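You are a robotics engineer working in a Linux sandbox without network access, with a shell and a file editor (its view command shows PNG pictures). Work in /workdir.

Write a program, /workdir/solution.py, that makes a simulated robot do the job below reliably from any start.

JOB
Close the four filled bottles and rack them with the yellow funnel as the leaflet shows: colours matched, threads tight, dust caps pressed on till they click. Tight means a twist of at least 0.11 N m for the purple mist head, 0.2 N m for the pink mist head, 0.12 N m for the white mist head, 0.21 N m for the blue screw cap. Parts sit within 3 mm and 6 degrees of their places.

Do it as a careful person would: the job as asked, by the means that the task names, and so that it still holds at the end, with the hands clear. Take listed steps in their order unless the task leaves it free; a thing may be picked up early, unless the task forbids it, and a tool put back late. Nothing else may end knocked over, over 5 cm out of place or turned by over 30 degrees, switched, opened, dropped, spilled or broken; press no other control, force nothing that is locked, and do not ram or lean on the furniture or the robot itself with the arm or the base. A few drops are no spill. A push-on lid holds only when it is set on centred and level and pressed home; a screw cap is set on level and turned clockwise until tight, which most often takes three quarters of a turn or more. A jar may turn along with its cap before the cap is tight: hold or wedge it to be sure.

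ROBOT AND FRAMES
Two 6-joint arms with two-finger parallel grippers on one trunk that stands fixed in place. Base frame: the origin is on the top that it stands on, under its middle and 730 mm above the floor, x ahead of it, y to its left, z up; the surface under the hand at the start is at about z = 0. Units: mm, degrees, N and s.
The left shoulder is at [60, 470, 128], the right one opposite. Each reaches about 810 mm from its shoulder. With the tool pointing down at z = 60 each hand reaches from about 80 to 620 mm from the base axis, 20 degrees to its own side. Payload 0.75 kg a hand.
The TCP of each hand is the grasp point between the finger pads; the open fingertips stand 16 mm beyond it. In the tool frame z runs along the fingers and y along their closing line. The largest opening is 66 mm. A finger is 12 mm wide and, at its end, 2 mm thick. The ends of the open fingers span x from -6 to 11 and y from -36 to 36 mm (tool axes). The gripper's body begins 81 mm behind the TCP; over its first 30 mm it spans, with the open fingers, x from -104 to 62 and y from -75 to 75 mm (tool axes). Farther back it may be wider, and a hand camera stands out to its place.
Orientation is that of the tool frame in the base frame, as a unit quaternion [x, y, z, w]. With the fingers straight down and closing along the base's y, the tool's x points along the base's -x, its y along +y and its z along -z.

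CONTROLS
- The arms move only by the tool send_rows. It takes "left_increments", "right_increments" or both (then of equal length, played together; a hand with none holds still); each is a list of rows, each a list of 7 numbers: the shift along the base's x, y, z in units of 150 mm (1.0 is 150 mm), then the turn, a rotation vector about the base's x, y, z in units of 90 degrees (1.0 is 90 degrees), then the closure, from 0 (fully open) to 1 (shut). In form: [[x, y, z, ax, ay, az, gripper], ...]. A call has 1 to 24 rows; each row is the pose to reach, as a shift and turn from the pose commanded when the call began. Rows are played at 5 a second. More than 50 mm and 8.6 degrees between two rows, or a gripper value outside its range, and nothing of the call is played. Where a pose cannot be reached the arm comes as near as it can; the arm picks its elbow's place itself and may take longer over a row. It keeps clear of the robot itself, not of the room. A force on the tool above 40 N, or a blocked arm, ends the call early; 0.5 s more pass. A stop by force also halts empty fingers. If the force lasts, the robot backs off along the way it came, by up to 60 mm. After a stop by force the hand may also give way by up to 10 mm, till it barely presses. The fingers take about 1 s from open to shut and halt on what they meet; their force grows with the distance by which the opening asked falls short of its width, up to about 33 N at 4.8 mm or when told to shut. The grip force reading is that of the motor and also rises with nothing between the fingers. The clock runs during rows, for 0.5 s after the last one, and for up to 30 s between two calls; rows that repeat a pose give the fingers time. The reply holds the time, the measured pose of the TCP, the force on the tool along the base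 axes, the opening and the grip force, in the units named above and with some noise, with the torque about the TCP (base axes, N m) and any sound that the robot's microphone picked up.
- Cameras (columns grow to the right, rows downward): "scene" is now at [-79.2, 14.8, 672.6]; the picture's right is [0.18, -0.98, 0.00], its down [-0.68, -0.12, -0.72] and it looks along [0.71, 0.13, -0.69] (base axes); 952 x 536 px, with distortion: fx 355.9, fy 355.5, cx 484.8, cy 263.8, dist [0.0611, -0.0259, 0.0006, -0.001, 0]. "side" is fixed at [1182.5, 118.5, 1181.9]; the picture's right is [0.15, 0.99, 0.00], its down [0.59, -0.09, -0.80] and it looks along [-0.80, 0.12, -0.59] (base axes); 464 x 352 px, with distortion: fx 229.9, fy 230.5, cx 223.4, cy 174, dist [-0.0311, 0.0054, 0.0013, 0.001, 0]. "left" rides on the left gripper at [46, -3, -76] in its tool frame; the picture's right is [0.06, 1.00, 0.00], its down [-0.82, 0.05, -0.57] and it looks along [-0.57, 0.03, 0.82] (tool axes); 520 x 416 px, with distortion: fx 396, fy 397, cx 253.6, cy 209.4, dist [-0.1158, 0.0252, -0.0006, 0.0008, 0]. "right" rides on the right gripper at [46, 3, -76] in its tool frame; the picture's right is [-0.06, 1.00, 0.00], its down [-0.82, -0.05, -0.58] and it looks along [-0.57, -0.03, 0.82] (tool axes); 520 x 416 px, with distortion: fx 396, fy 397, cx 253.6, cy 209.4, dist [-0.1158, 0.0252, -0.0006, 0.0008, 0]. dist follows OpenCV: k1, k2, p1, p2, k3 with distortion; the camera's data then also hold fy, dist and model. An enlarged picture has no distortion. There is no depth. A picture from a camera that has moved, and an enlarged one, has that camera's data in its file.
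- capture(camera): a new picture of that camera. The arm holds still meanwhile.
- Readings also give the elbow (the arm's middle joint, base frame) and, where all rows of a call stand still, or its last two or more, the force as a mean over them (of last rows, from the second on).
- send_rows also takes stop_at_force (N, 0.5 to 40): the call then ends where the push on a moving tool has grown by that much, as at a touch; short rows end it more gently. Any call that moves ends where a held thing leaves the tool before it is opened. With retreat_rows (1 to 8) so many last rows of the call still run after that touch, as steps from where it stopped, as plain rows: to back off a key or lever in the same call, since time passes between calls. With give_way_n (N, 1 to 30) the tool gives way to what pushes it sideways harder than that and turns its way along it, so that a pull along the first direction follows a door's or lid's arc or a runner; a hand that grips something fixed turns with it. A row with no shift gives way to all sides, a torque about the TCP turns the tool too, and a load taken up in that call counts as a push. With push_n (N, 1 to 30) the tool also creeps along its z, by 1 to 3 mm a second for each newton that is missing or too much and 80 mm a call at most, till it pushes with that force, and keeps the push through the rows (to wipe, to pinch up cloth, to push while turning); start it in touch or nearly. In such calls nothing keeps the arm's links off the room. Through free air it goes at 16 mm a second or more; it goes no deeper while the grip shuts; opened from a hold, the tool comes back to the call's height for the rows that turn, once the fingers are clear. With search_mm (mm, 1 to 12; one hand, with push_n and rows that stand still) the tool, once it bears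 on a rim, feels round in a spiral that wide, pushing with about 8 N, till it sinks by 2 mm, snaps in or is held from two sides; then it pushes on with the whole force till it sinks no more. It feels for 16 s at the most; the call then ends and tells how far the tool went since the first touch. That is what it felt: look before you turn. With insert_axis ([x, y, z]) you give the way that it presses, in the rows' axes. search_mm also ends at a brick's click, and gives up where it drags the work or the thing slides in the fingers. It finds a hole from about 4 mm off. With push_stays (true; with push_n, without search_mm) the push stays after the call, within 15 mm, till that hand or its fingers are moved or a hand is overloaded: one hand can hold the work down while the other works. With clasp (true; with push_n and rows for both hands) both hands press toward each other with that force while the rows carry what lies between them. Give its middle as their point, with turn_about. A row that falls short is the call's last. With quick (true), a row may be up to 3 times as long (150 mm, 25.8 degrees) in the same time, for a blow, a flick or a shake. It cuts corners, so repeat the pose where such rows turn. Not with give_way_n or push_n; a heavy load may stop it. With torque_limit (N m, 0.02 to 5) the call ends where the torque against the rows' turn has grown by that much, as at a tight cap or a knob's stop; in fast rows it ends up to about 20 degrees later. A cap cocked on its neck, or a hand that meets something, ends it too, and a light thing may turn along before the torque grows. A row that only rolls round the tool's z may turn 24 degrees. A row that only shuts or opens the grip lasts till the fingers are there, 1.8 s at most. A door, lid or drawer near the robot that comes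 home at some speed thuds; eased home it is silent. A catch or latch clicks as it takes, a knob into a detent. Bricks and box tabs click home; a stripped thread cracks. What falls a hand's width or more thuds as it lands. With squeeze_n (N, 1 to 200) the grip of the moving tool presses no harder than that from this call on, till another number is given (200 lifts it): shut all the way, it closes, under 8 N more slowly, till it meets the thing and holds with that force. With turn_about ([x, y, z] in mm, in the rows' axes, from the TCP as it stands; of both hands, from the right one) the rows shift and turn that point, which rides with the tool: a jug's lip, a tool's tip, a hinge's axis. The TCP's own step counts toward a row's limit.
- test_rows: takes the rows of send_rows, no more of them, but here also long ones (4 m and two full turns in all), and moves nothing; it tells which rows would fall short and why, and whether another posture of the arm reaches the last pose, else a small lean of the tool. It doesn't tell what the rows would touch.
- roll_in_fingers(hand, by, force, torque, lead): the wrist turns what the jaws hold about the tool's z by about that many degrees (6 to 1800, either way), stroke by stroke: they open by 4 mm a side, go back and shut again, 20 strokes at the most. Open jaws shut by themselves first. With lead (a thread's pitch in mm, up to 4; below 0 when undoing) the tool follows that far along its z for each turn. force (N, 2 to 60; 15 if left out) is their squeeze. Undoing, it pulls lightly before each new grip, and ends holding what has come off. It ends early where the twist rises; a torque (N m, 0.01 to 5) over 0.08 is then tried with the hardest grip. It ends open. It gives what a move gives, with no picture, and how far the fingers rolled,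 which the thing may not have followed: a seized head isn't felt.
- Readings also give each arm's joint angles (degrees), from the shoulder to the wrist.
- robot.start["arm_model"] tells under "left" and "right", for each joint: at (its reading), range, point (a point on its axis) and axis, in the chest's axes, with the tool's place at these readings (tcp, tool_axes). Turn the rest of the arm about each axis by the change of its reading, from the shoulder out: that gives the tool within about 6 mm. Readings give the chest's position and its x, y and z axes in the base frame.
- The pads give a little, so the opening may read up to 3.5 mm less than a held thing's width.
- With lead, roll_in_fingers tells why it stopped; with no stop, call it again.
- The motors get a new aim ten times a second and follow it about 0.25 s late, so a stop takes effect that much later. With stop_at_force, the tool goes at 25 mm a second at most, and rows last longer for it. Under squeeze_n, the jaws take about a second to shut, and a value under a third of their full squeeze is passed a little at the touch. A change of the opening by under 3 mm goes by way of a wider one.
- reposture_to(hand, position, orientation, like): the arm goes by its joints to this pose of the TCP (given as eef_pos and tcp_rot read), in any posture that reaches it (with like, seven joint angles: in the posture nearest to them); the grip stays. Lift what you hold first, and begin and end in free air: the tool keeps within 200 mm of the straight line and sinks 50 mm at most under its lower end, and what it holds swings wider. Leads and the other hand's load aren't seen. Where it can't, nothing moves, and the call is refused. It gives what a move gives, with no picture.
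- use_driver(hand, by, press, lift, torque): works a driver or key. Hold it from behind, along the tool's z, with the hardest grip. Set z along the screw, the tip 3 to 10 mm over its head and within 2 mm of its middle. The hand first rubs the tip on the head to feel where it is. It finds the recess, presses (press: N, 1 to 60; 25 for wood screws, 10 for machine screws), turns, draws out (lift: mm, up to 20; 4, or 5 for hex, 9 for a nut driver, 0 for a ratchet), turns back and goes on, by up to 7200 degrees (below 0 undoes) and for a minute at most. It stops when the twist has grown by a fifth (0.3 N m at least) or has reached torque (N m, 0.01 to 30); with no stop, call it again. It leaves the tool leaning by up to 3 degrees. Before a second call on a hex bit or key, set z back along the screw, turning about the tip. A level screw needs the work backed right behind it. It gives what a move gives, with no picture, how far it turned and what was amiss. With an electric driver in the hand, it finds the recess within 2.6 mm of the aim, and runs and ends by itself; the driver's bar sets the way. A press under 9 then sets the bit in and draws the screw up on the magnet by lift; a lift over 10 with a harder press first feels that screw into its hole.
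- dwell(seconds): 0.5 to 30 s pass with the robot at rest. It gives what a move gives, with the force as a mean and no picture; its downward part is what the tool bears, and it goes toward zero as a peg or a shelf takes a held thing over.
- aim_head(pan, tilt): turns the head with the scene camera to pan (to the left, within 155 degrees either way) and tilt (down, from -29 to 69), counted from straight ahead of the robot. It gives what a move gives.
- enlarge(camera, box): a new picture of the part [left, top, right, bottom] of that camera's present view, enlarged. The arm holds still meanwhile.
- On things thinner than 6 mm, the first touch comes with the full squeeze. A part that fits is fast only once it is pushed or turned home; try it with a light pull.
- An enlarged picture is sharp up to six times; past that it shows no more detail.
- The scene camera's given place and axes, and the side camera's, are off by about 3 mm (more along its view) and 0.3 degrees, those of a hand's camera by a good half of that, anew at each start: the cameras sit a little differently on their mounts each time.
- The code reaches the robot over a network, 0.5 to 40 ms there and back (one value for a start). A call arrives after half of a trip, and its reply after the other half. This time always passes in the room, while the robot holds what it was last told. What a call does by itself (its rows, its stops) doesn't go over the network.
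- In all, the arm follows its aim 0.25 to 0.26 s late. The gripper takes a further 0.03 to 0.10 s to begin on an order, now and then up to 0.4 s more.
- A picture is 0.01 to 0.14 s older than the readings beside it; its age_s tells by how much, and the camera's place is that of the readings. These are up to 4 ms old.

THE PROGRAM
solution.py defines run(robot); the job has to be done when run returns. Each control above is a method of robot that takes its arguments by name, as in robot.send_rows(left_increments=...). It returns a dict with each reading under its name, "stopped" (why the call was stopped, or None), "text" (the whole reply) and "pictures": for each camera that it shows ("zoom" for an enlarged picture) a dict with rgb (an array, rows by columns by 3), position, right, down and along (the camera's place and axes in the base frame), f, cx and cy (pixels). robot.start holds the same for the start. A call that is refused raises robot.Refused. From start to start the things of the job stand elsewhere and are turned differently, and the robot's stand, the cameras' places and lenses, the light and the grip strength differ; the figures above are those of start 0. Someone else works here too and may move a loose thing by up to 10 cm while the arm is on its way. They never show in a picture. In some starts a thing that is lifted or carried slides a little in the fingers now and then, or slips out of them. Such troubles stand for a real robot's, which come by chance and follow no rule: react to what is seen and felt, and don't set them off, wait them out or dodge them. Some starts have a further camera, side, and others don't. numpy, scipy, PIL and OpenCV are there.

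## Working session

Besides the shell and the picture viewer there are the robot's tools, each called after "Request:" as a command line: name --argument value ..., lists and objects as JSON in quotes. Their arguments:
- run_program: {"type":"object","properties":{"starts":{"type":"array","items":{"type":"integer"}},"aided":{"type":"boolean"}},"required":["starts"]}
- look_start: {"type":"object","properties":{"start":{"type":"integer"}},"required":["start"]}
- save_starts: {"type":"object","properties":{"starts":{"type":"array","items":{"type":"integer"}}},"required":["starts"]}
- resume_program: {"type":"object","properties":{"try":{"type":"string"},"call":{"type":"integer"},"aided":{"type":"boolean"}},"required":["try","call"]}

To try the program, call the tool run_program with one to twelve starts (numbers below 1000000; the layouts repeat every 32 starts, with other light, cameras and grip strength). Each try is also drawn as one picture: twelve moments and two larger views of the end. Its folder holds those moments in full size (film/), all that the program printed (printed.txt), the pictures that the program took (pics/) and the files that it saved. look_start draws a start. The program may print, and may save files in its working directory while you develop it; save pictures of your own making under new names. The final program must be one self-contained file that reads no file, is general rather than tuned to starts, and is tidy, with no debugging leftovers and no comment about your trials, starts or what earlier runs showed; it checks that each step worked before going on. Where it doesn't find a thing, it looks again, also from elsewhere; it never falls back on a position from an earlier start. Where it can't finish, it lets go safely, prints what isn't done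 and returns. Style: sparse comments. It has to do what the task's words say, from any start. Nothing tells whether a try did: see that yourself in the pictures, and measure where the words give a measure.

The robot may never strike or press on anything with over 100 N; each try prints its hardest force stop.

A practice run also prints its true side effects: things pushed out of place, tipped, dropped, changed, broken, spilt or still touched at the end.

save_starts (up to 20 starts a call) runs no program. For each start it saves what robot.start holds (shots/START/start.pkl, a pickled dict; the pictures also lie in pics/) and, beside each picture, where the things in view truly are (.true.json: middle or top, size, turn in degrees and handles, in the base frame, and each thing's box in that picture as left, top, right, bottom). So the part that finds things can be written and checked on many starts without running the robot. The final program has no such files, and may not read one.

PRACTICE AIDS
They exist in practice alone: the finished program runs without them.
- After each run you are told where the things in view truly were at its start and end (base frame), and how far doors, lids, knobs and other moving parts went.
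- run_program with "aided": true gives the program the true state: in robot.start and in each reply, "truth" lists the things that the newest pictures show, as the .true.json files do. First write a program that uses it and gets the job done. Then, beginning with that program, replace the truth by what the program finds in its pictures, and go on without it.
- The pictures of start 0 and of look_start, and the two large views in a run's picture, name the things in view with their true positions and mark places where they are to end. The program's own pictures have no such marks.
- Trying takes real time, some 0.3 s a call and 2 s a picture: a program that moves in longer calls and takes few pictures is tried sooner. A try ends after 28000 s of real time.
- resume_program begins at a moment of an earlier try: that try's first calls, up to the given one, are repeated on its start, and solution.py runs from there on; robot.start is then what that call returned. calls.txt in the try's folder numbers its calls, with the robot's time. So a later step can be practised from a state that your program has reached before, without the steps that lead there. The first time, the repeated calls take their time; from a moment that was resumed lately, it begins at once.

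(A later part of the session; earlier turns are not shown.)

View /tmp/a.jpg

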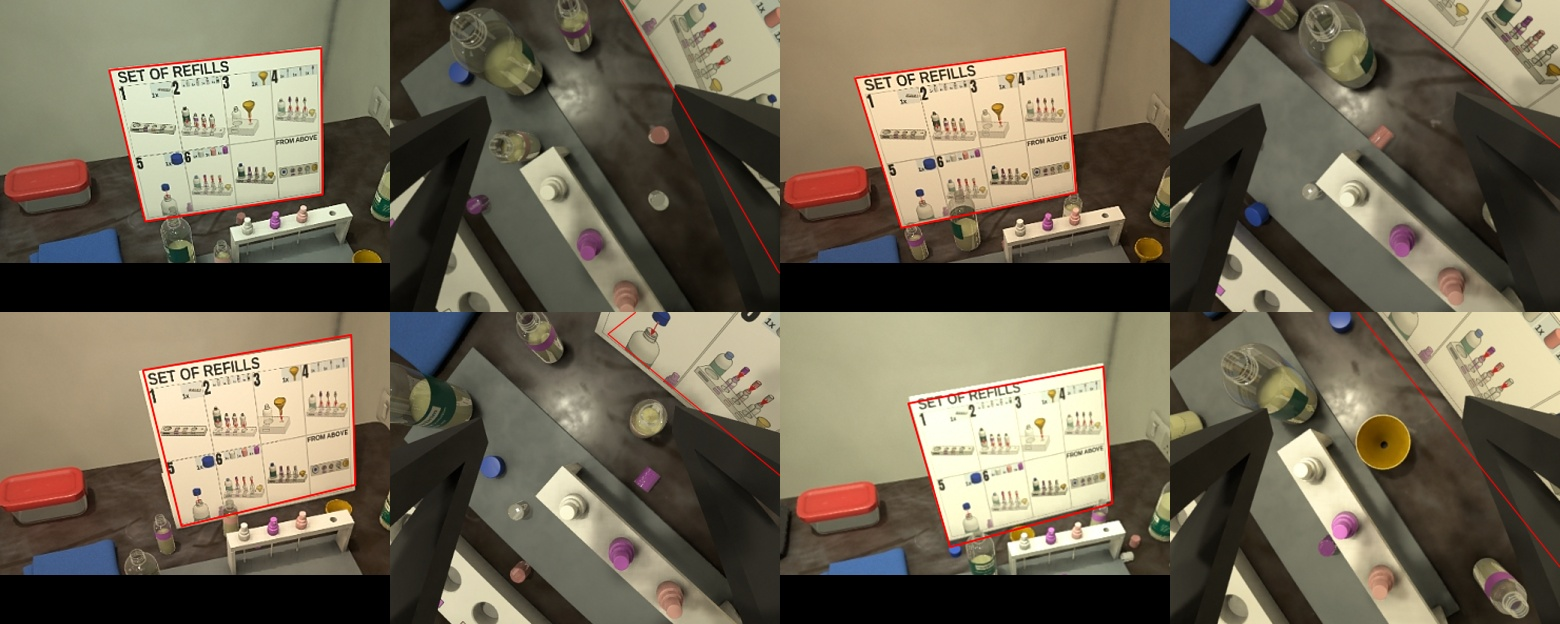

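```bash
cd /workdir && ls -la . src dev runs | head -120 && wc -l src/*.py dev/*.py
```

```text
.:
total 96
drwxr-xr-x  9 agent agent  4096 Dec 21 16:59 .
drwxr-xr-x 22 root  root   4096 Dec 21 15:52 ..
drwxr-xr-x  2 agent agent  4096 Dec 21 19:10 __pycache__
-rwxr-xr-x  1 agent agent   145 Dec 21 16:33 build.sh
drwxr-xr-x  2 agent agent  4096 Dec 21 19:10 dev
drwxr-xr-x  2 agent agent  4096 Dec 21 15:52 pics
-rwxr-xr-x  1 agent agent   138 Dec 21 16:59 py
drwxr-xr-x 40 agent agent  4096 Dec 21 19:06 runs
drwxr-xr-x 34 agent agent  4096 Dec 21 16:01 shots
-rw-r--r--  1 agent agent 47944 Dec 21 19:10 solution.py
drwxr-xr-x  2 agent agent  4096 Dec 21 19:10 src
drwxr-xr-x  3 agent agent  4096 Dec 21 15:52 start0

dev:
total 4100
drwxr-xr-x 2 agent agent   4096 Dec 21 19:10 .
drwxr-xr-x 9 agent agent   4096 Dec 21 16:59 ..
-rw-r--r-- 1 agent agent 367237 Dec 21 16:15 a.jpg
-rw-r--r-- 1 agent agent   1084 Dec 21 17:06 aid.py
-rw-r--r-- 1 agent agent   1521 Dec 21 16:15 cal1.py
-rw-r--r-- 1 agent agent   1208 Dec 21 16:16 cal2.py
-rw-r--r-- 1 agent agent 207362 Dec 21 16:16 cal20.pkl
-rw-r--r-- 1 agent agent 207908 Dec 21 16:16 cal24.pkl
-rw-r--r-- 1 agent agent   2933 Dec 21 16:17 cal3.py
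-rw-r--r-- 1 agent agent 207490 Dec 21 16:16 cal30.pkl
-rw-r--r-- 1 agent agent   2978 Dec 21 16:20 cal4.py
-rw-r--r-- 1 agent agent 207756 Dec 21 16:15 cal5.pkl
-rw-r--r-- 1 agent agent   1864 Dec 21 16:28 cal5.py
-rw-r--r-- 1 agent agent  47944 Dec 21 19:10 core.py
-rw-r--r-- 1 agent agent   1169 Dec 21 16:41 fr1.py
-rw-r--r-- 1 agent agent   1093 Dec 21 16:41 fr2.py
-rw-r--r-- 1 agent agent   1691 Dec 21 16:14 geo.py
-rw-r--r-- 1 agent agent 132222 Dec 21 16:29 hy30.pkl
-rw-r--r-- 1 agent agent 132222 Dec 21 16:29 hy5.pkl
-rw-r--r-- 1 agent agent 125247 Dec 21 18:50 k1.pkl
-rw-r--r-- 1 agent agent   1598 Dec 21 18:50 k1.py
-rw-r--r-- 1 agent agent   1435 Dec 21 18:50 k2.py
-rw-r--r-- 1 agent agent   1080 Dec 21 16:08 kin.py
-rw-r--r-- 1 agent agent   1910 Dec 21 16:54 lay.py
-rw-r--r-- 1 agent agent    826 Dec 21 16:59 ld.py
-rw-r--r-- 1 agent agent    786 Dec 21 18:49 lg.py
-rw-r--r-- 1 agent agent   3208 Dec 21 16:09 lib0.py
-rw-r--r-- 1 agent agent 586695 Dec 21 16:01 m0.jpg
-rw-r--r-- 1 agent agent 606354 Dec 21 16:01 m1.jpg
-rw-r--r-- 1 agent agent 587256 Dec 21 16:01 m2.jpg
-rw-r--r-- 1 agent agent 588725 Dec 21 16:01 m3.jpg
-rw-r--r-- 1 agent agent    417 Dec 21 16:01 mont.py
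-rw-r--r-- 1 agent agent   1173 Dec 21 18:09 rec.py
-rw-r--r-- 1 agent agent   1867 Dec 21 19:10 rep.py
-rwxr-xr-x 1 agent agent    193 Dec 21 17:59 sh.sh
-rw-r--r-- 1 agent agent    698 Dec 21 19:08 sv.py
-rw-r--r-- 1 agent agent   1004 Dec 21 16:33 t1.py
-rw-r--r-- 1 agent agent    633 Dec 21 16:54 tile.py
-rw-r--r-- 1 agent agent    863 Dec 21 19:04 tv.py
-rw-r--r-- 1 agent agent   3877 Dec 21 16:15 vis0.py
-rw-r--r-- 1 agent agent   2433 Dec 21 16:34 x1.py
-rw-r--r-- 1 agent agent    905 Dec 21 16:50 x2.py
-rw-r--r-- 1 agent agent   1746 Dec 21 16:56 x3.py
-rw-r--r-- 1 agent agent   5743 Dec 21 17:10 x4.py
-rw-r--r-- 1 agent agent   1618 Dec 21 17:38 x5.py
-rw-r--r-- 1 agent agent   5092 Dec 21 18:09 x6.py
-rw-r--r-- 1 agent agent   4434 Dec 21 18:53 x7.py
-rw-r--r-- 1 agent agent    981 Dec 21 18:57 x8.py
-rw-r--r-- 1 agent agent   2027 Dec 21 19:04 x9.py
-rw-r--r-- 1 agent agent   4133 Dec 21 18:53 xb.py

runs:
total 160
drwxr-xr-x 40 agent agent 4096 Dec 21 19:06 .
drwxr-xr-x  9 agent agent 4096 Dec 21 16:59 ..
drwxr-xr-x  4 agent agent 4096 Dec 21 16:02 003_start5
drwxr-xr-x  4 agent agent 4096 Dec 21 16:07 004_start5
drwxr-xr-x  4 agent agent 4096 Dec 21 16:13 005_start20
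drwxr-xr-x  4 agent agent 4096 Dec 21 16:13 005_start24
drwxr-xr-x  4 agent agent 4096 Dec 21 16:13 005_start30
drwxr-xr-x  4 agent agent 4096 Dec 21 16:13 005_start5
drwxr-xr-x  4 agent agent 4096 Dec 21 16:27 006_start30
drwxr-xr-x  4 agent agent 4096 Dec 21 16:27 006_start5
drwxr-xr-x  4 agent agent 4096 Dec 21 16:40 007_start10
drwxr-xr-x  4 agent agent 4096 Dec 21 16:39 007_start16
drwxr-xr-x  4 agent agent 4096 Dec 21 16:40 007_start21
drwxr-xr-x  4 agent agent 4096 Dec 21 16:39 007_start30
drwxr-xr-x  4 agent agent 4096 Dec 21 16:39 007_start5
drwxr-xr-x  4 agent agent 4096 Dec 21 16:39 007_start6
drwxr-xr-x  4 agent agent 4096 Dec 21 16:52 008_start5
drwxr-xr-x  4 agent agent 4096 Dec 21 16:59 009_start29
drwxr-xr-x  4 agent agent 4096 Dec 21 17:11 010_start29
drwxr-xr-x  4 agent agent 4096 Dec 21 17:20 011_start29
drwxr-xr-x  4 agent agent 4096 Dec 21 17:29 012_start29
drwxr-xr-x  4 agent agent 4096 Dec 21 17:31 013_start29
drwxr-xr-x  4 agent agent 4096 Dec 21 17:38 014_start29
drwxr-xr-x  4 agent agent 4096 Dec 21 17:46 015_start29
drwxr-xr-x  4 agent agent 4096 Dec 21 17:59 016_start20
drwxr-xr-x  4 agent agent 4096 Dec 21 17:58 016_start29
drwxr-xr-x  4 agent agent 4096 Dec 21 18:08 017_start20
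drwxr-xr-x  4 agent agent 4096 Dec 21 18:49 018_start20
drwxr-xr-x  4 agent agent 4096 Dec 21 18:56 019_start20
drwxr-xr-x  4 agent agent 4096 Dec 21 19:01 020_start20
drwxr-xr-x  4 agent agent 4096 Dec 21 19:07 021_start34
drwxr-xr-x  4 agent agent 4096 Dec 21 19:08 021_start36
drwxr-xr-x  4 agent agent 4096 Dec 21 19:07 021_start37
drwxr-xr-x  4 agent agent 4096 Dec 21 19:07 021_start43
drwxr-xr-x  4 agent agent 4096 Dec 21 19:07 021_start44
drwxr-xr-x  4 agent agent 4096 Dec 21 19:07 021_start46
drwxr-xr-x  4 agent agent 4096 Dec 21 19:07 021_start50
drwxr-xr-x  4 agent agent 4096 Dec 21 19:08 021_start56
drwxr-xr-x  4 agent agent 4096 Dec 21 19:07 021_start59
drwxr-xr-x  4 agent agent 4096 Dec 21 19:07 021_start63

src:
total 64
drwxr-xr-x 2 agent agent  4096 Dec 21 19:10 .
drwxr-xr-x 9 agent agent  4096 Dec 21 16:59 ..
-rw-r--r-- 1 agent agent  1581 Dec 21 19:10 00_head.py
-rw-r--r-- 1 agent agent  8124 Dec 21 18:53 10_arm.py
-rw-r--r-- 1 agent agent 11934 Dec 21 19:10 20_view.py
-rw-r--r-- 1 agent agent  5947 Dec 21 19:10 25_parts.py
    71 src/00_head.py
   158 src/10_arm.py
   258 src/20_view.py
   135 src/25_parts.py
   208 src/30_bot.py
   121 src/40_look.py
    68 src/50_hands.py
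     0 src/99_run.py
    16 dev/aid.py
    23 dev/cal1.py
    25 dev/cal2.py
    47 dev/cal3.py
    45 dev/cal4.py
    33 dev/cal5.py
  1019 dev/core.py
    27 dev/fr1.py
    23 dev/fr2.py
    24 dev/geo.py
    32 dev/k1.py
    34 dev/k2.py
    24 dev/kin.py
    27 dev/lay.py
    14 dev/ld.py
     9 dev/lg.py
    57 dev/lib0.py
    10 dev/mont.py
    19 dev/rec.py
    28 dev/rep.py
    13 dev/sv.py
    15 dev/t1.py
    11 dev/tile.py
    12 dev/tv.py
    61 dev/vis0.py
    37 dev/x1.py
    17 dev/x2.py
    29 dev/x3.py
    84 dev/x4.py
    26 dev/x5.py
    81 dev/x6.py
    69 dev/x7.py
    15 dev/x8.py
    27 dev/x9.py
    57 dev/xb.py
  3109 total
```

```bash
cd /workdir && cat src/00_head.py src/10_arm.py
```

```text
"""Racks and closes four bottles in the leaflet's order. Units: mm, radians, N."""
import collections
import itertools

import cv2
import numpy as np
from scipy.linalg import eigh
from scipy.sparse.csgraph import dijkstra
from scipy.spatial import cKDTree
from scipy.spatial.transform import Rotation

UP = np.array([0.0, 0.0, 1.0])
DOWN = np.diag([-1.0, 1.0, -1.0])
rad = np.radians


class Trouble(Exception):
    """A step did not work."""


def norm(v):
    return np.linalg.norm(v, axis=-1)


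def unit(v):
    v = np.asarray(v, float)
    return v / (norm(v)[..., None] + 1e-12)


def vec(*v):
    return np.array(v, float)


def flip(R):
    return np.swapaxes(R, -1, -2)


def apply(R, v):
    return (R @ np.asarray(v, float)[..., None])[..., 0]


def turn(w):
    w = np.array(w, float)
    return Rotation.from_rotvec(w.reshape(-1, 3)).as_matrix().reshape(w.shape + (3,))


def turn_of(R):
    return Rotation.from_matrix(R.reshape(-1, 3, 3)).as_rotvec().reshape(R.shape[:-1])


def about(axis, angle):
    angle = np.asarray(angle, float)
    i, j = (axis + 1) % 3, (axis + 2) % 3
    R = np.zeros(angle.shape + (3, 3))
    R[..., axis, axis] = 1
    R[..., i, i] = R[..., j, j] = np.cos(angle)
    R[..., j, i] = np.sin(angle)
    R[..., i, j] = -R[..., j, i]
    return R


def swing(a, b):
    """The least rotation that takes direction a to direction b."""
    w = np.cross(a, b)
    return turn(unit(w) * np.arctan2(norm(w), np.sum(a * b, -1))[..., None])


def angle_between(a, b):
    return np.degrees(np.arccos(np.clip(np.sum(unit(a) * unit(b), -1), -1, 1)))


# ---------------------------------------------------------------- arms

JOINTS = [0, 1, 3, 4, 5, 6]
# Expected size of each error: joint zeros, sag, camera place and turn, shoulder place and tilt, links.
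ERROR_SIZE = np.r_[rad([2, 2, 2, 4, 3, 4]), rad([0.15, 0.3, 1, 1]), [1.5] * 3, rad([0.2] * 3),
                   8, 8, 1, rad([0.2, 0.2]), 0.5, 0.5]
STIFFNESS = vec(4, 5.8, 4.2, 2.5, 3, 0.25) / rad(1)


class Arm:
    """Kinematics of one arm, with the errors of its readings learnt from its camera."""

    def __init__(self, name, start):
        self.name = name
        model = start["arm_model"][name]
        point, axis = np.array(model["point"])[JOINTS], np.array(model["axis"])[JOINTS]
        at = rad(model["at"])[JOINTS]
        self.shoulder = point[1] + start["chest position"]
        self.upper = np.linalg.norm(point[2] - point[1])
        self.fore = np.linalg.norm(point[4] - point[2])
        self.hand = np.linalg.norm(model["tcp"] - point[4])
        self.crank = np.arccos((point[2] - point[1])[2] / self.upper)
        self.crank *= np.sign(np.cross(UP, point[2] - point[1]) @ axis[1])
        self.crank -= at[1]
        self.limits = rad(model["range"])[JOINTS]
        self.errors = np.zeros(len(ERROR_SIZE))
        self.doubt = np.diag(ERROR_SIZE ** 2)
        self.sightings = []
        self.mounts = []
        self.closure = 0.0
        self.stickiness, self.heading = np.ones(6), np.zeros(6)
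        self.read(start)
        self.sense_command()
        self.held = None
        self.note_mount(start["pictures"][name])

    def read(self, reply):
        self.read_p = np.array(reply[self.name + "_eef_pos"], float)
        self.read_R = Rotation.from_quat(reply[self.name + "_tcp_rot"]).as_matrix()
        self.q = self.solve(self.read_p, self.read_R)[0]
        self.gap = reply[self.name + "_finger_gap"]
        self.force = vec(*reply[self.name + "_wrist_force"])
        self.torque = vec(*reply[self.name + "_torque"])

    def sense_command(self):
        """Reckons what the motors are aiming at from how hard they work."""
        self.command = self.q - self.give(self.q)[1] - self.strain(self.q, self.force, self.torque)

    def note_mount(self, picture):
        axes = np.array([picture["right"], picture["down"], picture["along"]]).T
        self.mounts.append((self.read_R.T @ (picture["position"] - self.read_p), self.read_R.T @ axes))
        self.mount_p = np.mean([m[0] for m in self.mounts], 0)
        self.mount_R = Rotation.from_matrix([m[1] for m in self.mounts]).mean().as_matrix()

    def chain(self, q, longer=np.zeros(2)):
        """Tool place and axes, elbow, wrist and the six joint axes for ideal joints."""
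        R0 = about(2, q[..., 0])
        upper = apply(R0 @ about(1, q[..., 1] + self.crank), UP) * (self.upper + longer[..., :1])
        R2 = R0 @ about(1, q[..., 1] + q[..., 2])
        elbow = self.shoulder + upper
        wrist = elbow + R2[..., 2] * (self.fore + longer[..., 1:])
        R3 = R2 @ about(2, q[..., 3])
        R = R3 @ about(1, q[..., 4]) @ about(2, q[..., 5])
        axes = np.stack([R0[..., 2], R0[..., 1], R0[..., 1], R2[..., 2], R3[..., 1], R[..., 2]], -2)
        return wrist + R[..., 2] * self.hand, R, elbow, wrist, axes

    def solve(self, p, R):
        """Ideal joints for a tool pose, and how far (radians) they stay inside their limits."""
        w = p - R[..., 2] * self.hand - self.shoulder
        reach = (np.sum(w * w, -1) - self.upper ** 2 - self.fore ** 2) / (2 * self.upper * self.fore)
        bend = np.arccos(np.clip(reach, -1, 1))
        q0 = np.arctan2(w[..., 1], w[..., 0])
        q1 = (np.arctan2(norm(w[..., :2]), w[..., 2]) - self.crank
              - np.arctan2(self.fore * np.sin(bend), self.upper + self.fore * np.cos(bend)))
        q2 = bend + self.crank
        M = flip(about(2, q0) @ about(1, q1 + q2)) @ R
        q = np.stack([q0, q1, q2, np.arctan2(M[..., 1, 2], M[..., 0, 2]),
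                      np.arccos(np.clip(M[..., 2, 2], -1, 1)), np.arctan2(M[..., 2, 1], -M[..., 2, 0])], -1)
        room = np.minimum(q - self.limits[:, 0], self.limits[:, 1] - q).min(-1)
        return q, np.minimum(np.minimum(room, q[..., 4] - rad(15)), bend - rad(14))

    def moments(self, q):
        """Rough gravity torques on shoulder, elbow, forearm roll and wrist."""
        p, R, elbow, wrist, axes = self.chain(q)
        weights = [(8, (self.shoulder + elbow) / 2), (8.5, (elbow + wrist) / 2), (8.5, p + apply(R, [0, 0, -100]))]
        out = []
        for j, pivot, first in (1, self.shoulder, 0), (2, elbow, 1), (3, wrist, 2), (4, wrist, 2):
            out.append(sum(w * np.sum(np.cross(UP, c - pivot) * axes[..., j, :], -1) for w, c in weights[first:]))
        return np.stack(out, -1) / 1000

    def give(self, q):
        """How far each joint sticks behind its command, and how far it droops."""
        load = np.insert(self.moments(q), [0, 4], 0, -1)
        stick = vec(0.18, 0.5, 0.42, 0.13, 0.21, 0.2) + vec(0, 0.09, 0, 0.1, 0, 0) * np.abs(load)
        return rad(stick * self.stickiness), rad(vec(0, 0.155, 0.08, 0.45, 0.1, 0) * load)

    def strain(self, q, force, torque=np.zeros(3)):
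        """How far the commands must lie beyond the joints for the tool to push like this."""
        p, _, elbow, wrist, axes = self.chain(q)
        pivots = np.stack(np.broadcast_arrays(self.shoulder, self.shoulder, elbow, wrist, wrist, wrist), -2)
        return np.sum(axes * (np.cross(p[..., None, :] - pivots, force) / 1000 + torque), -1) / STIFFNESS

    def true(self, q, errors=None):
        """Where the tool really is when the joints read q."""
        e = self.errors if errors is None else errors
        sag = np.insert(e[..., 6:10] * (self.moments(q) - [4.5, 3.5, 0, 0]), [0, 4], 0, -1)
        p, R = self.chain(q + e[..., :6] + sag, e[..., 21:23])[:2]
        lean = turn(np.insert(e[..., 19:21], 2, 0, -1))
        return self.shoulder + e[..., 16:19] + apply(lean, p - self.shoulder), lean @ R

    def camera(self, q, errors=None):
        e = self.errors if errors is None else errors
        p, R = self.true(q, e)
        return p + apply(R, self.mount_p + e[..., 10:13]), R @ turn(e[..., 13:16]) @ self.mount_R

    def pose(self):
        return self.true(self.q)

    def joints_for(self, p, R):
        """Readings at which the tool really is at this pose, and the room left to the limits."""
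        aim_p, aim_R = p, R
        for _ in range(4):
            q, room = self.solve(aim_p, aim_R)
            got_p, got_R = self.true(q)
            aim_p, aim_R = self.chain(q)[:2]
            aim_p, aim_R = aim_p + p - got_p, R @ flip(got_R) @ aim_R
        q, room = self.solve(aim_p, aim_R)
        return q, np.where(norm(self.true(q)[0] - p) < 1, room, -1)

    def camera_slopes(self, q):
        steps = np.diag(ERROR_SIZE * 1e-2)[:, None]
        p, R = self.camera(q)
        dp, dR = self.camera(q, self.errors + steps)
        slopes = np.concatenate([dp - p, turn_of(dR @ flip(R))], -1) / (ERROR_SIZE * 1e-2)[:, None, None]
        return p, R, slopes.transpose(1, 2, 0)

    def camera_doubt(self):
        J = self.camera_slopes(self.q[None])[2][0]
        return J @ self.doubt @ J.T

    def learn(self, p, R, information):
        """Refits the errors with one more measured camera pose."""
        slop = np.diag([0.3 ** 2] * 3 + [rad(0.06) ** 2] * 3)
        weight = np.linalg.solve(np.eye(6) + information @ slop, information)
        self.sightings.append((self.q, p, R, weight))
        q, seen_p, seen_R, weights = (np.array(v) for v in zip(*self.sightings))
        prior = np.diag(ERROR_SIZE ** -2.0)
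        for step in range(5):
            p, R, J = self.camera_slopes(q)
            miss = np.concatenate([seen_p - p, turn_of(seen_R @ flip(R))], -1)
            misfit = np.einsum("ni,nij,nj->n", miss, weights, miss)
            if step < 2:
                misfit[-1] = 0
            JW = flip(J) @ (weights / (1 + misfit / 20)[:, None, None])
            self.doubt = np.linalg.inv((JW @ J).sum(0) + prior)
            self.errors = self.errors + self.doubt @ (apply(JW, miss).sum(0) - prior @ self.errors)
```

```bash
cd /workdir && cat src/20_view.py
```

```text
# ---------------------------------------------------------------- pictures and landmarks

class View:
    """A picture with its camera's pose; R has the columns right, down and along."""

    def __init__(self, picture):
        self.rgb = np.asarray(picture["rgb"])
        self.p = np.array(picture["position"], float)
        self.R = Rotation.from_matrix(np.array([picture["right"], picture["down"], picture["along"]]).T).as_matrix()
        self.f = vec(picture["f"], picture.get("fy", picture["f"]))
        self.c = vec(picture["cx"], picture["cy"]) - 0.5
        self.dist = np.array(picture.get("dist", np.zeros(5)), float)
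        self.size = vec(*self.rgb.shape[1::-1])
        self.soft = cv2.GaussianBlur(self.rgb.astype("f4"), (0, 0), 0.7)
        self.grey = self.soft.mean(2)
        self.blocked = np.zeros(self.rgb.shape[:2], "f4")
        self.tones = None

    def pixel(self, X, p=None, R=None):
        Y = (X - (self.p if p is None else p)) @ (self.R if R is None else R)
        x, y = np.moveaxis(np.clip(Y[..., :2] / np.maximum(Y[..., 2:], 1), -1.6, 1.6), -1, 0)
        k1, k2, p1, p2 = self.dist[:4]
        r = x * x + y * y
        k = 1 + k1 * r + k2 * r * r
        return np.stack([x * k + 2 * p1 * x * y + p2 * (r + 2 * x * x),
                         y * k + p1 * (r + 2 * y * y) + 2 * p2 * x * y], -1) * self.f + self.c

    def ray(self, u):
        K = np.array([[self.f[0], 0, self.c[0]], [0, self.f[1], self.c[1]], [0, 0, 1]])
        x = cv2.undistortPoints(np.reshape(u, (-1, 1, 2)).astype(float), K, self.dist)[:, 0]
        return unit(np.c_[x, np.ones(len(x))] @ self.R.T).reshape(np.shape(u)[:-1] + (3,))

    def at_height(self, u, z):
        d = self.ray(u)
        return self.p + d * ((z - self.p[2]) / np.minimum(d[..., 2], -1e-3))[..., None]

    def sees(self, u):
        return sample(self.blocked, u, 1.0) < 0.01

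    def scale(self, X):
        """Pixels to the millimetre at these points."""
        return self.f[0] / np.maximum((X - self.p) @ self.R[:, 2], 10)

    def block(self, points):
        cv2.fillConvexPoly(self.blocked, cv2.convexHull(self.pixel(points).reshape(-1, 2).astype("i4")), 1.0)


def sample(image, u, outside=np.nan):
    flat = u.reshape(-1, 2).astype("f4")
    count = len(flat)
    flat = np.concatenate([flat, np.zeros((-count % 512 + 512, 2), "f4")]).reshape(-1, 512, 2)
    out = cv2.remap(image, flat, None, cv2.INTER_LINEAR, borderMode=cv2.BORDER_CONSTANT, borderValue=(outside,) * 4)
    return out.reshape((-1,) + image.shape[2:])[:count].reshape(u.shape[:-1] + image.shape[2:])


def outline(x0, x1, y0, y1, z, step=5, bright=1):
    """Edge samples of a level rectangle: point, direction to the bright side, direction along."""
    out = []
    for x in np.arange(x0 + step / 2, x1, step):
        out += [((x, y0, z), (0, bright, 0), (1, 0, 0)), ((x, y1, z), (0, -bright, 0), (1, 0, 0))]
    for y in np.arange(y0 + step / 2, y1, step):
        out += [((x0, y, z), (bright, 0, 0), (0, 1, 0)), ((x1, y, z), (-bright, 0, 0), (0, 1, 0))]
    return np.array(out, float)


def hole(x, y, z, radius):
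    out = about(2, np.linspace(0, 2 * np.pi, int(radius) + 8, endpoint=False))
    return np.stack([out[:, :, 0] * radius + (x, y, z), out[:, :, 0], out[:, :, 1]], 1)


class Fixture:
    """A rigid landmark that stands on the table: its edges and boxes in its own frame."""

    def __init__(self, edges, boxes, lean=0.0):
        self.own_edges = np.concatenate(edges)
        self.lean = about(1, lean)
        self.boxes = [(vec(*b[::2]), vec(*b[1::2])) for b in boxes]
        self.place(np.zeros(3))

    def place(self, pose):
        self.pose = pose
        self.p, self.R = vec(pose[0], pose[1], 0), about(2, pose[2]) @ self.lean
        self.edges = self.own_edges @ self.R.T
        self.edges[:, 0] += self.p

    def point(self, *own):
        return self.p + self.R @ vec(*own)

    def own(self, X):
        return (X - self.p) @ self.R

    def bounds(self):
        corners = vec(*[c for box in self.boxes for c in itertools.product(*zip(*box))]) @ self.R.T + self.p
        return corners.min(0), corners.max(0)

    def distance(self, X):
        X = self.own(X)
        gaps = [np.maximum(lo - X, X - hi) for lo, hi in self.boxes]
        return np.min([norm(np.maximum(g, 0)) + np.minimum(g.max(-1), 0) for g in gaps], 0)

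    def hides(self, X, eye, margin=0.0):
        X = self.own(X)
        d = self.own(eye) - X + 1e-9
        hidden = np.zeros(X.shape[:-1], bool)
        for lo, hi in self.boxes:
            a, b = (lo - margin - X) / d, (hi + margin - X) / d
            enter, leave = np.minimum(a, b).max(-1), np.maximum(a, b).min(-1)
            hidden |= (enter < leave) & (leave > 0) & (enter < 1)
        return hidden


RACK_HOLES = {"refill": (125, 27.5), "purple": (50, 16.6), "pink": (-12, 16.6), "white": (-78, 19.7),
              "yellow": (-140, 6.5)}
STAND_HOLES = 0, -55, -110, -175


def make_rack():
    labels = [outline(-36, -24, y - 15, y + 15, 32, 4, -1) for y in (50, -12, -78)]
    holes = [hole(4, y, 31.3, radius + 0.6) for y, radius in RACK_HOLES.values()]
    return Fixture([outline(-40, 40, -165, 165, 32)] + labels + holes, [(-40, 40, -165, 165, 0, 32)])


def make_board():
    edges = [outline(-74.5, 74.5, -219.7, 219.7, 7.4, 6), outline(22, 58, -210, 30, 93.8)]
    return Fixture(edges, [(-75, 75, -220, 220, 0, 8), (22, 58, -210, 30, 82, 94),
                           (22, 58, 22, 30, 0, 82), (22, 58, -210, -202, 0, 82)])


def make_leaflet():
    return Fixture([outline(0, 300, -210, 210, 0, 12)], [(0, 300, -210, 210, -12, 0)], rad(-61))


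def edge_normals(view, edges, p=None, R=None):
    X, bright, along = edges[:, 0], edges[:, 1], edges[:, 2]
    u = view.pixel(X, p, R)
    n = unit((view.pixel(X + along, p, R) - u)[:, ::-1] * (1, -1))
    return u, n * np.sign(np.sum((view.pixel(X + bright, p, R) - u) * n, 1))[:, None]


def peak(slope, steps, reach, cap):
    """Offset and height of the best peak in each row of slope."""
    slope = np.nan_to_num(slope, nan=1e6)
    is_peak = (slope[:, 1:-1] >= slope[:, 2:]) & (slope[:, 1:-1] > slope[:, :-2]) & (slope[:, 1:-1] < 1e5)
    worth = np.minimum(slope, cap)[:, 1:-1] * np.exp(-0.5 * (steps[1:-1] / reach) ** 2)
    i = np.argmax(np.where(is_peak, worth, -1), 1) + 1
    rows = np.arange(len(slope))
    a, b, c = slope[rows, i - 1], slope[rows, i], slope[rows, i + 1]
    shift = np.clip(0.5 * (a - c) / np.minimum(a - 2 * b + c, -1e-6), -1, 1)
    return steps[i] + shift * (steps[1] - steps[0]), np.where(is_peak[rows, i - 1], b, 0)


def edge_offsets(view, u, n, reach):
    steps = np.arange(-reach - 1, reach + 1.01, 0.5)
    profile = sample(view.grey, u[:, None] + n[:, None] * steps[:, None])
    level = np.nan_to_num(profile, nan=255).mean(1, keepdims=True) + 20
    offset, height = peak((profile[:, 2:] - profile[:, :-2]) / level, steps[1:-1], reach, 0.2)
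    return offset, (height > 0.025) & view.sees(u + n * offset[:, None])


def robust_step(J, offset, scale, prior, pull, noise):
    step = np.zeros(J.shape[1])
    for _ in range(6):
        miss = offset - J @ step
        JW = J.T / (1 + (miss / scale) ** 2) ** 2 / noise ** 2
        step = np.linalg.solve(JW @ J + prior, JW @ offset + prior @ pull)
    return step, JW @ J, miss


def gradients(grey, blur):
    soft = cv2.GaussianBlur(np.log(grey + 25), (0, 0), blur)
    return np.dstack([cv2.Sobel(soft, cv2.CV_32F, 1, 0), cv2.Sobel(soft, cv2.CV_32F, 0, 1)]) / 8


def edge_support(slope, u, n):
    return np.clip(np.sum(sample(slope, u, 0) * n, -1), -0.02, 0.04)


def best_apart(scores, places, apart, count):
    """Indices of the best scores whose places lie some way from each other."""
    scores, chosen = np.array(scores, float), []
    while len(chosen) < count and np.isfinite(scores.max()):
        chosen.append(scores.argmax())
        scores[norm(places - places[chosen[-1]]) < apart] = -np.inf
    return chosen


def likely_turns(view, edges):
    """Turns of the camera, up to some degrees, that lay the edges well on the picture."""
    slope = gradients(view.grey, 2.5) * (1 - view.blocked[..., None])
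    u, n = edge_normals(view, edges)
    near = np.flatnonzero((u > -80).all(1) & (u < view.size + 80).all(1))[::3]
    pan = np.arange(-12, 12.1, 0.75)
    turns = rad(list(itertools.product(pan, pan, np.arange(-10, 10.1, 2))))
    R = view.R @ turn(turns)
    support = edge_support(slope, view.pixel(edges[near, 0], None, R), n[near]) @ (edges[near, 2, :2] ** 2)
    return R[best_apart(np.sqrt(support.clip(0)).sum(1), turns * (1, 1, 0.4), rad(2), 8)]


def locate_camera(view, edges, doubt, reaches):
    """Moves the view's camera till the edges fit. Gives the information gained, how many edges fit,
    and the share of the expected information that they give in the worst direction."""
    prior, start_p, start_R = np.linalg.inv(doubt), view.expected[0], view.expected[1]
    for reach in reaches:
        u, n = edge_normals(view, edges)
        offset, good = edge_offsets(view, u, n, reach)
        steps = np.diag([0.1] * 3 + [1e-3] * 3)
        shifted = view.pixel(edges[:, 0], view.p + steps[:, None, :3], turn(steps[:, 3:]) @ view.R)
        J = np.sum((shifted - u) * n, 2).T / np.diag(steps)
        pull = np.r_[start_p - view.p, turn_of(start_R @ view.R.T)]
        step, information, miss = robust_step(J[good], offset[good], reach / 4, prior, pull, 1.0)
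        view.p, view.R = view.p + step[:3], turn(step[3:]) @ view.R
    fitting, seen = J[good][np.abs(miss) < 0.7], J[view.sees(u)]
    share = eigh(fitting.T @ fitting + prior, seen.T @ seen + prior, eigvals_only=True)[0]
    return information, len(fitting), share


def search_fixture(view, fixture, xs, ys):
    """Likely poses of a fixture from its edges, anywhere on a grid of places."""
    slope = gradients(view.grey, 2)
    places = vec(*itertools.product(xs, ys, [0]))
    poses, scores = [], []
    for yaw in rad(np.arange(-21, 21.1, 3)):
        fixture.place(vec(0, 0, yaw))
        edges = fixture.edges[::max(1, len(fixture.edges) // 50) | 1]
        X = places[:, None] + edges[:, 0]
        u = view.pixel(X)
        n = unit(view.pixel(X + edges[:, 1]) - u)
        scores.append(np.sqrt((edge_support(slope, u, n) @ edges[:, 2, 1::-1] ** 2).clip(0)).sum(1))
        poses.append(places + UP * yaw)
    poses = np.concatenate(poses)
    return poses[best_apart(np.concatenate(scores), poses[:, :2], 20, 4)]


def fit_fixtures(view, fixtures, reaches, camera_doubt, hidden=lambda X: False):
    """Refines the fixtures' poses and the camera together; gives the share of each one's edges that fit."""
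    sizes = np.r_[vec(3, 3, 3, *rad([0.3] * 3)) * camera_doubt, [20, 20, 0.2] * len(fixtures)]
    owner = np.concatenate([[k] * len(f.edges) for k, f in enumerate(fixtures)])
    shown = ~np.asarray(hidden(np.concatenate([f.edges[:, 0] for f in fixtures])))
    moved = np.zeros(len(sizes))
    for reach in reaches:
        edges = np.concatenate([f.edges for f in fixtures])
        X = edges[:, 0]
        u, n = edge_normals(view, edges)
        offset, good = edge_offsets(view, u, n, reach)
        good &= shown
        columns = [view.pixel(X, view.p + e[:3], turn(e[3:]) @ view.R) for e in np.diag(sizes[:6] * 0.01)]
        for k, f in enumerate(fixtures):
            for shift in (0.2, 0, 0), (0, 0.2, 0), np.cross(UP, X - f.p) * 0.002:
                columns.append(view.pixel(X + (owner == k)[:, None] * shift))
        J = np.sum((np.array(columns) - u) * n, 2).T / (sizes * 0.01)
        step, _, miss = robust_step(J[good], offset[good], reach / 4, np.diag(sizes ** -2.0), -moved, 1.0)
        moved += step
        view.p, view.R = view.p + step[:3], turn(step[3:6]) @ view.R
        for k, f in enumerate(fixtures):
            f.place(f.pose + step[6 + 3 * k:9 + 3 * k])
    return [np.sum((np.abs(miss) < 0.8) & (owner[good] == k)) / len(f.edges) for k, f in enumerate(fixtures)]
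```

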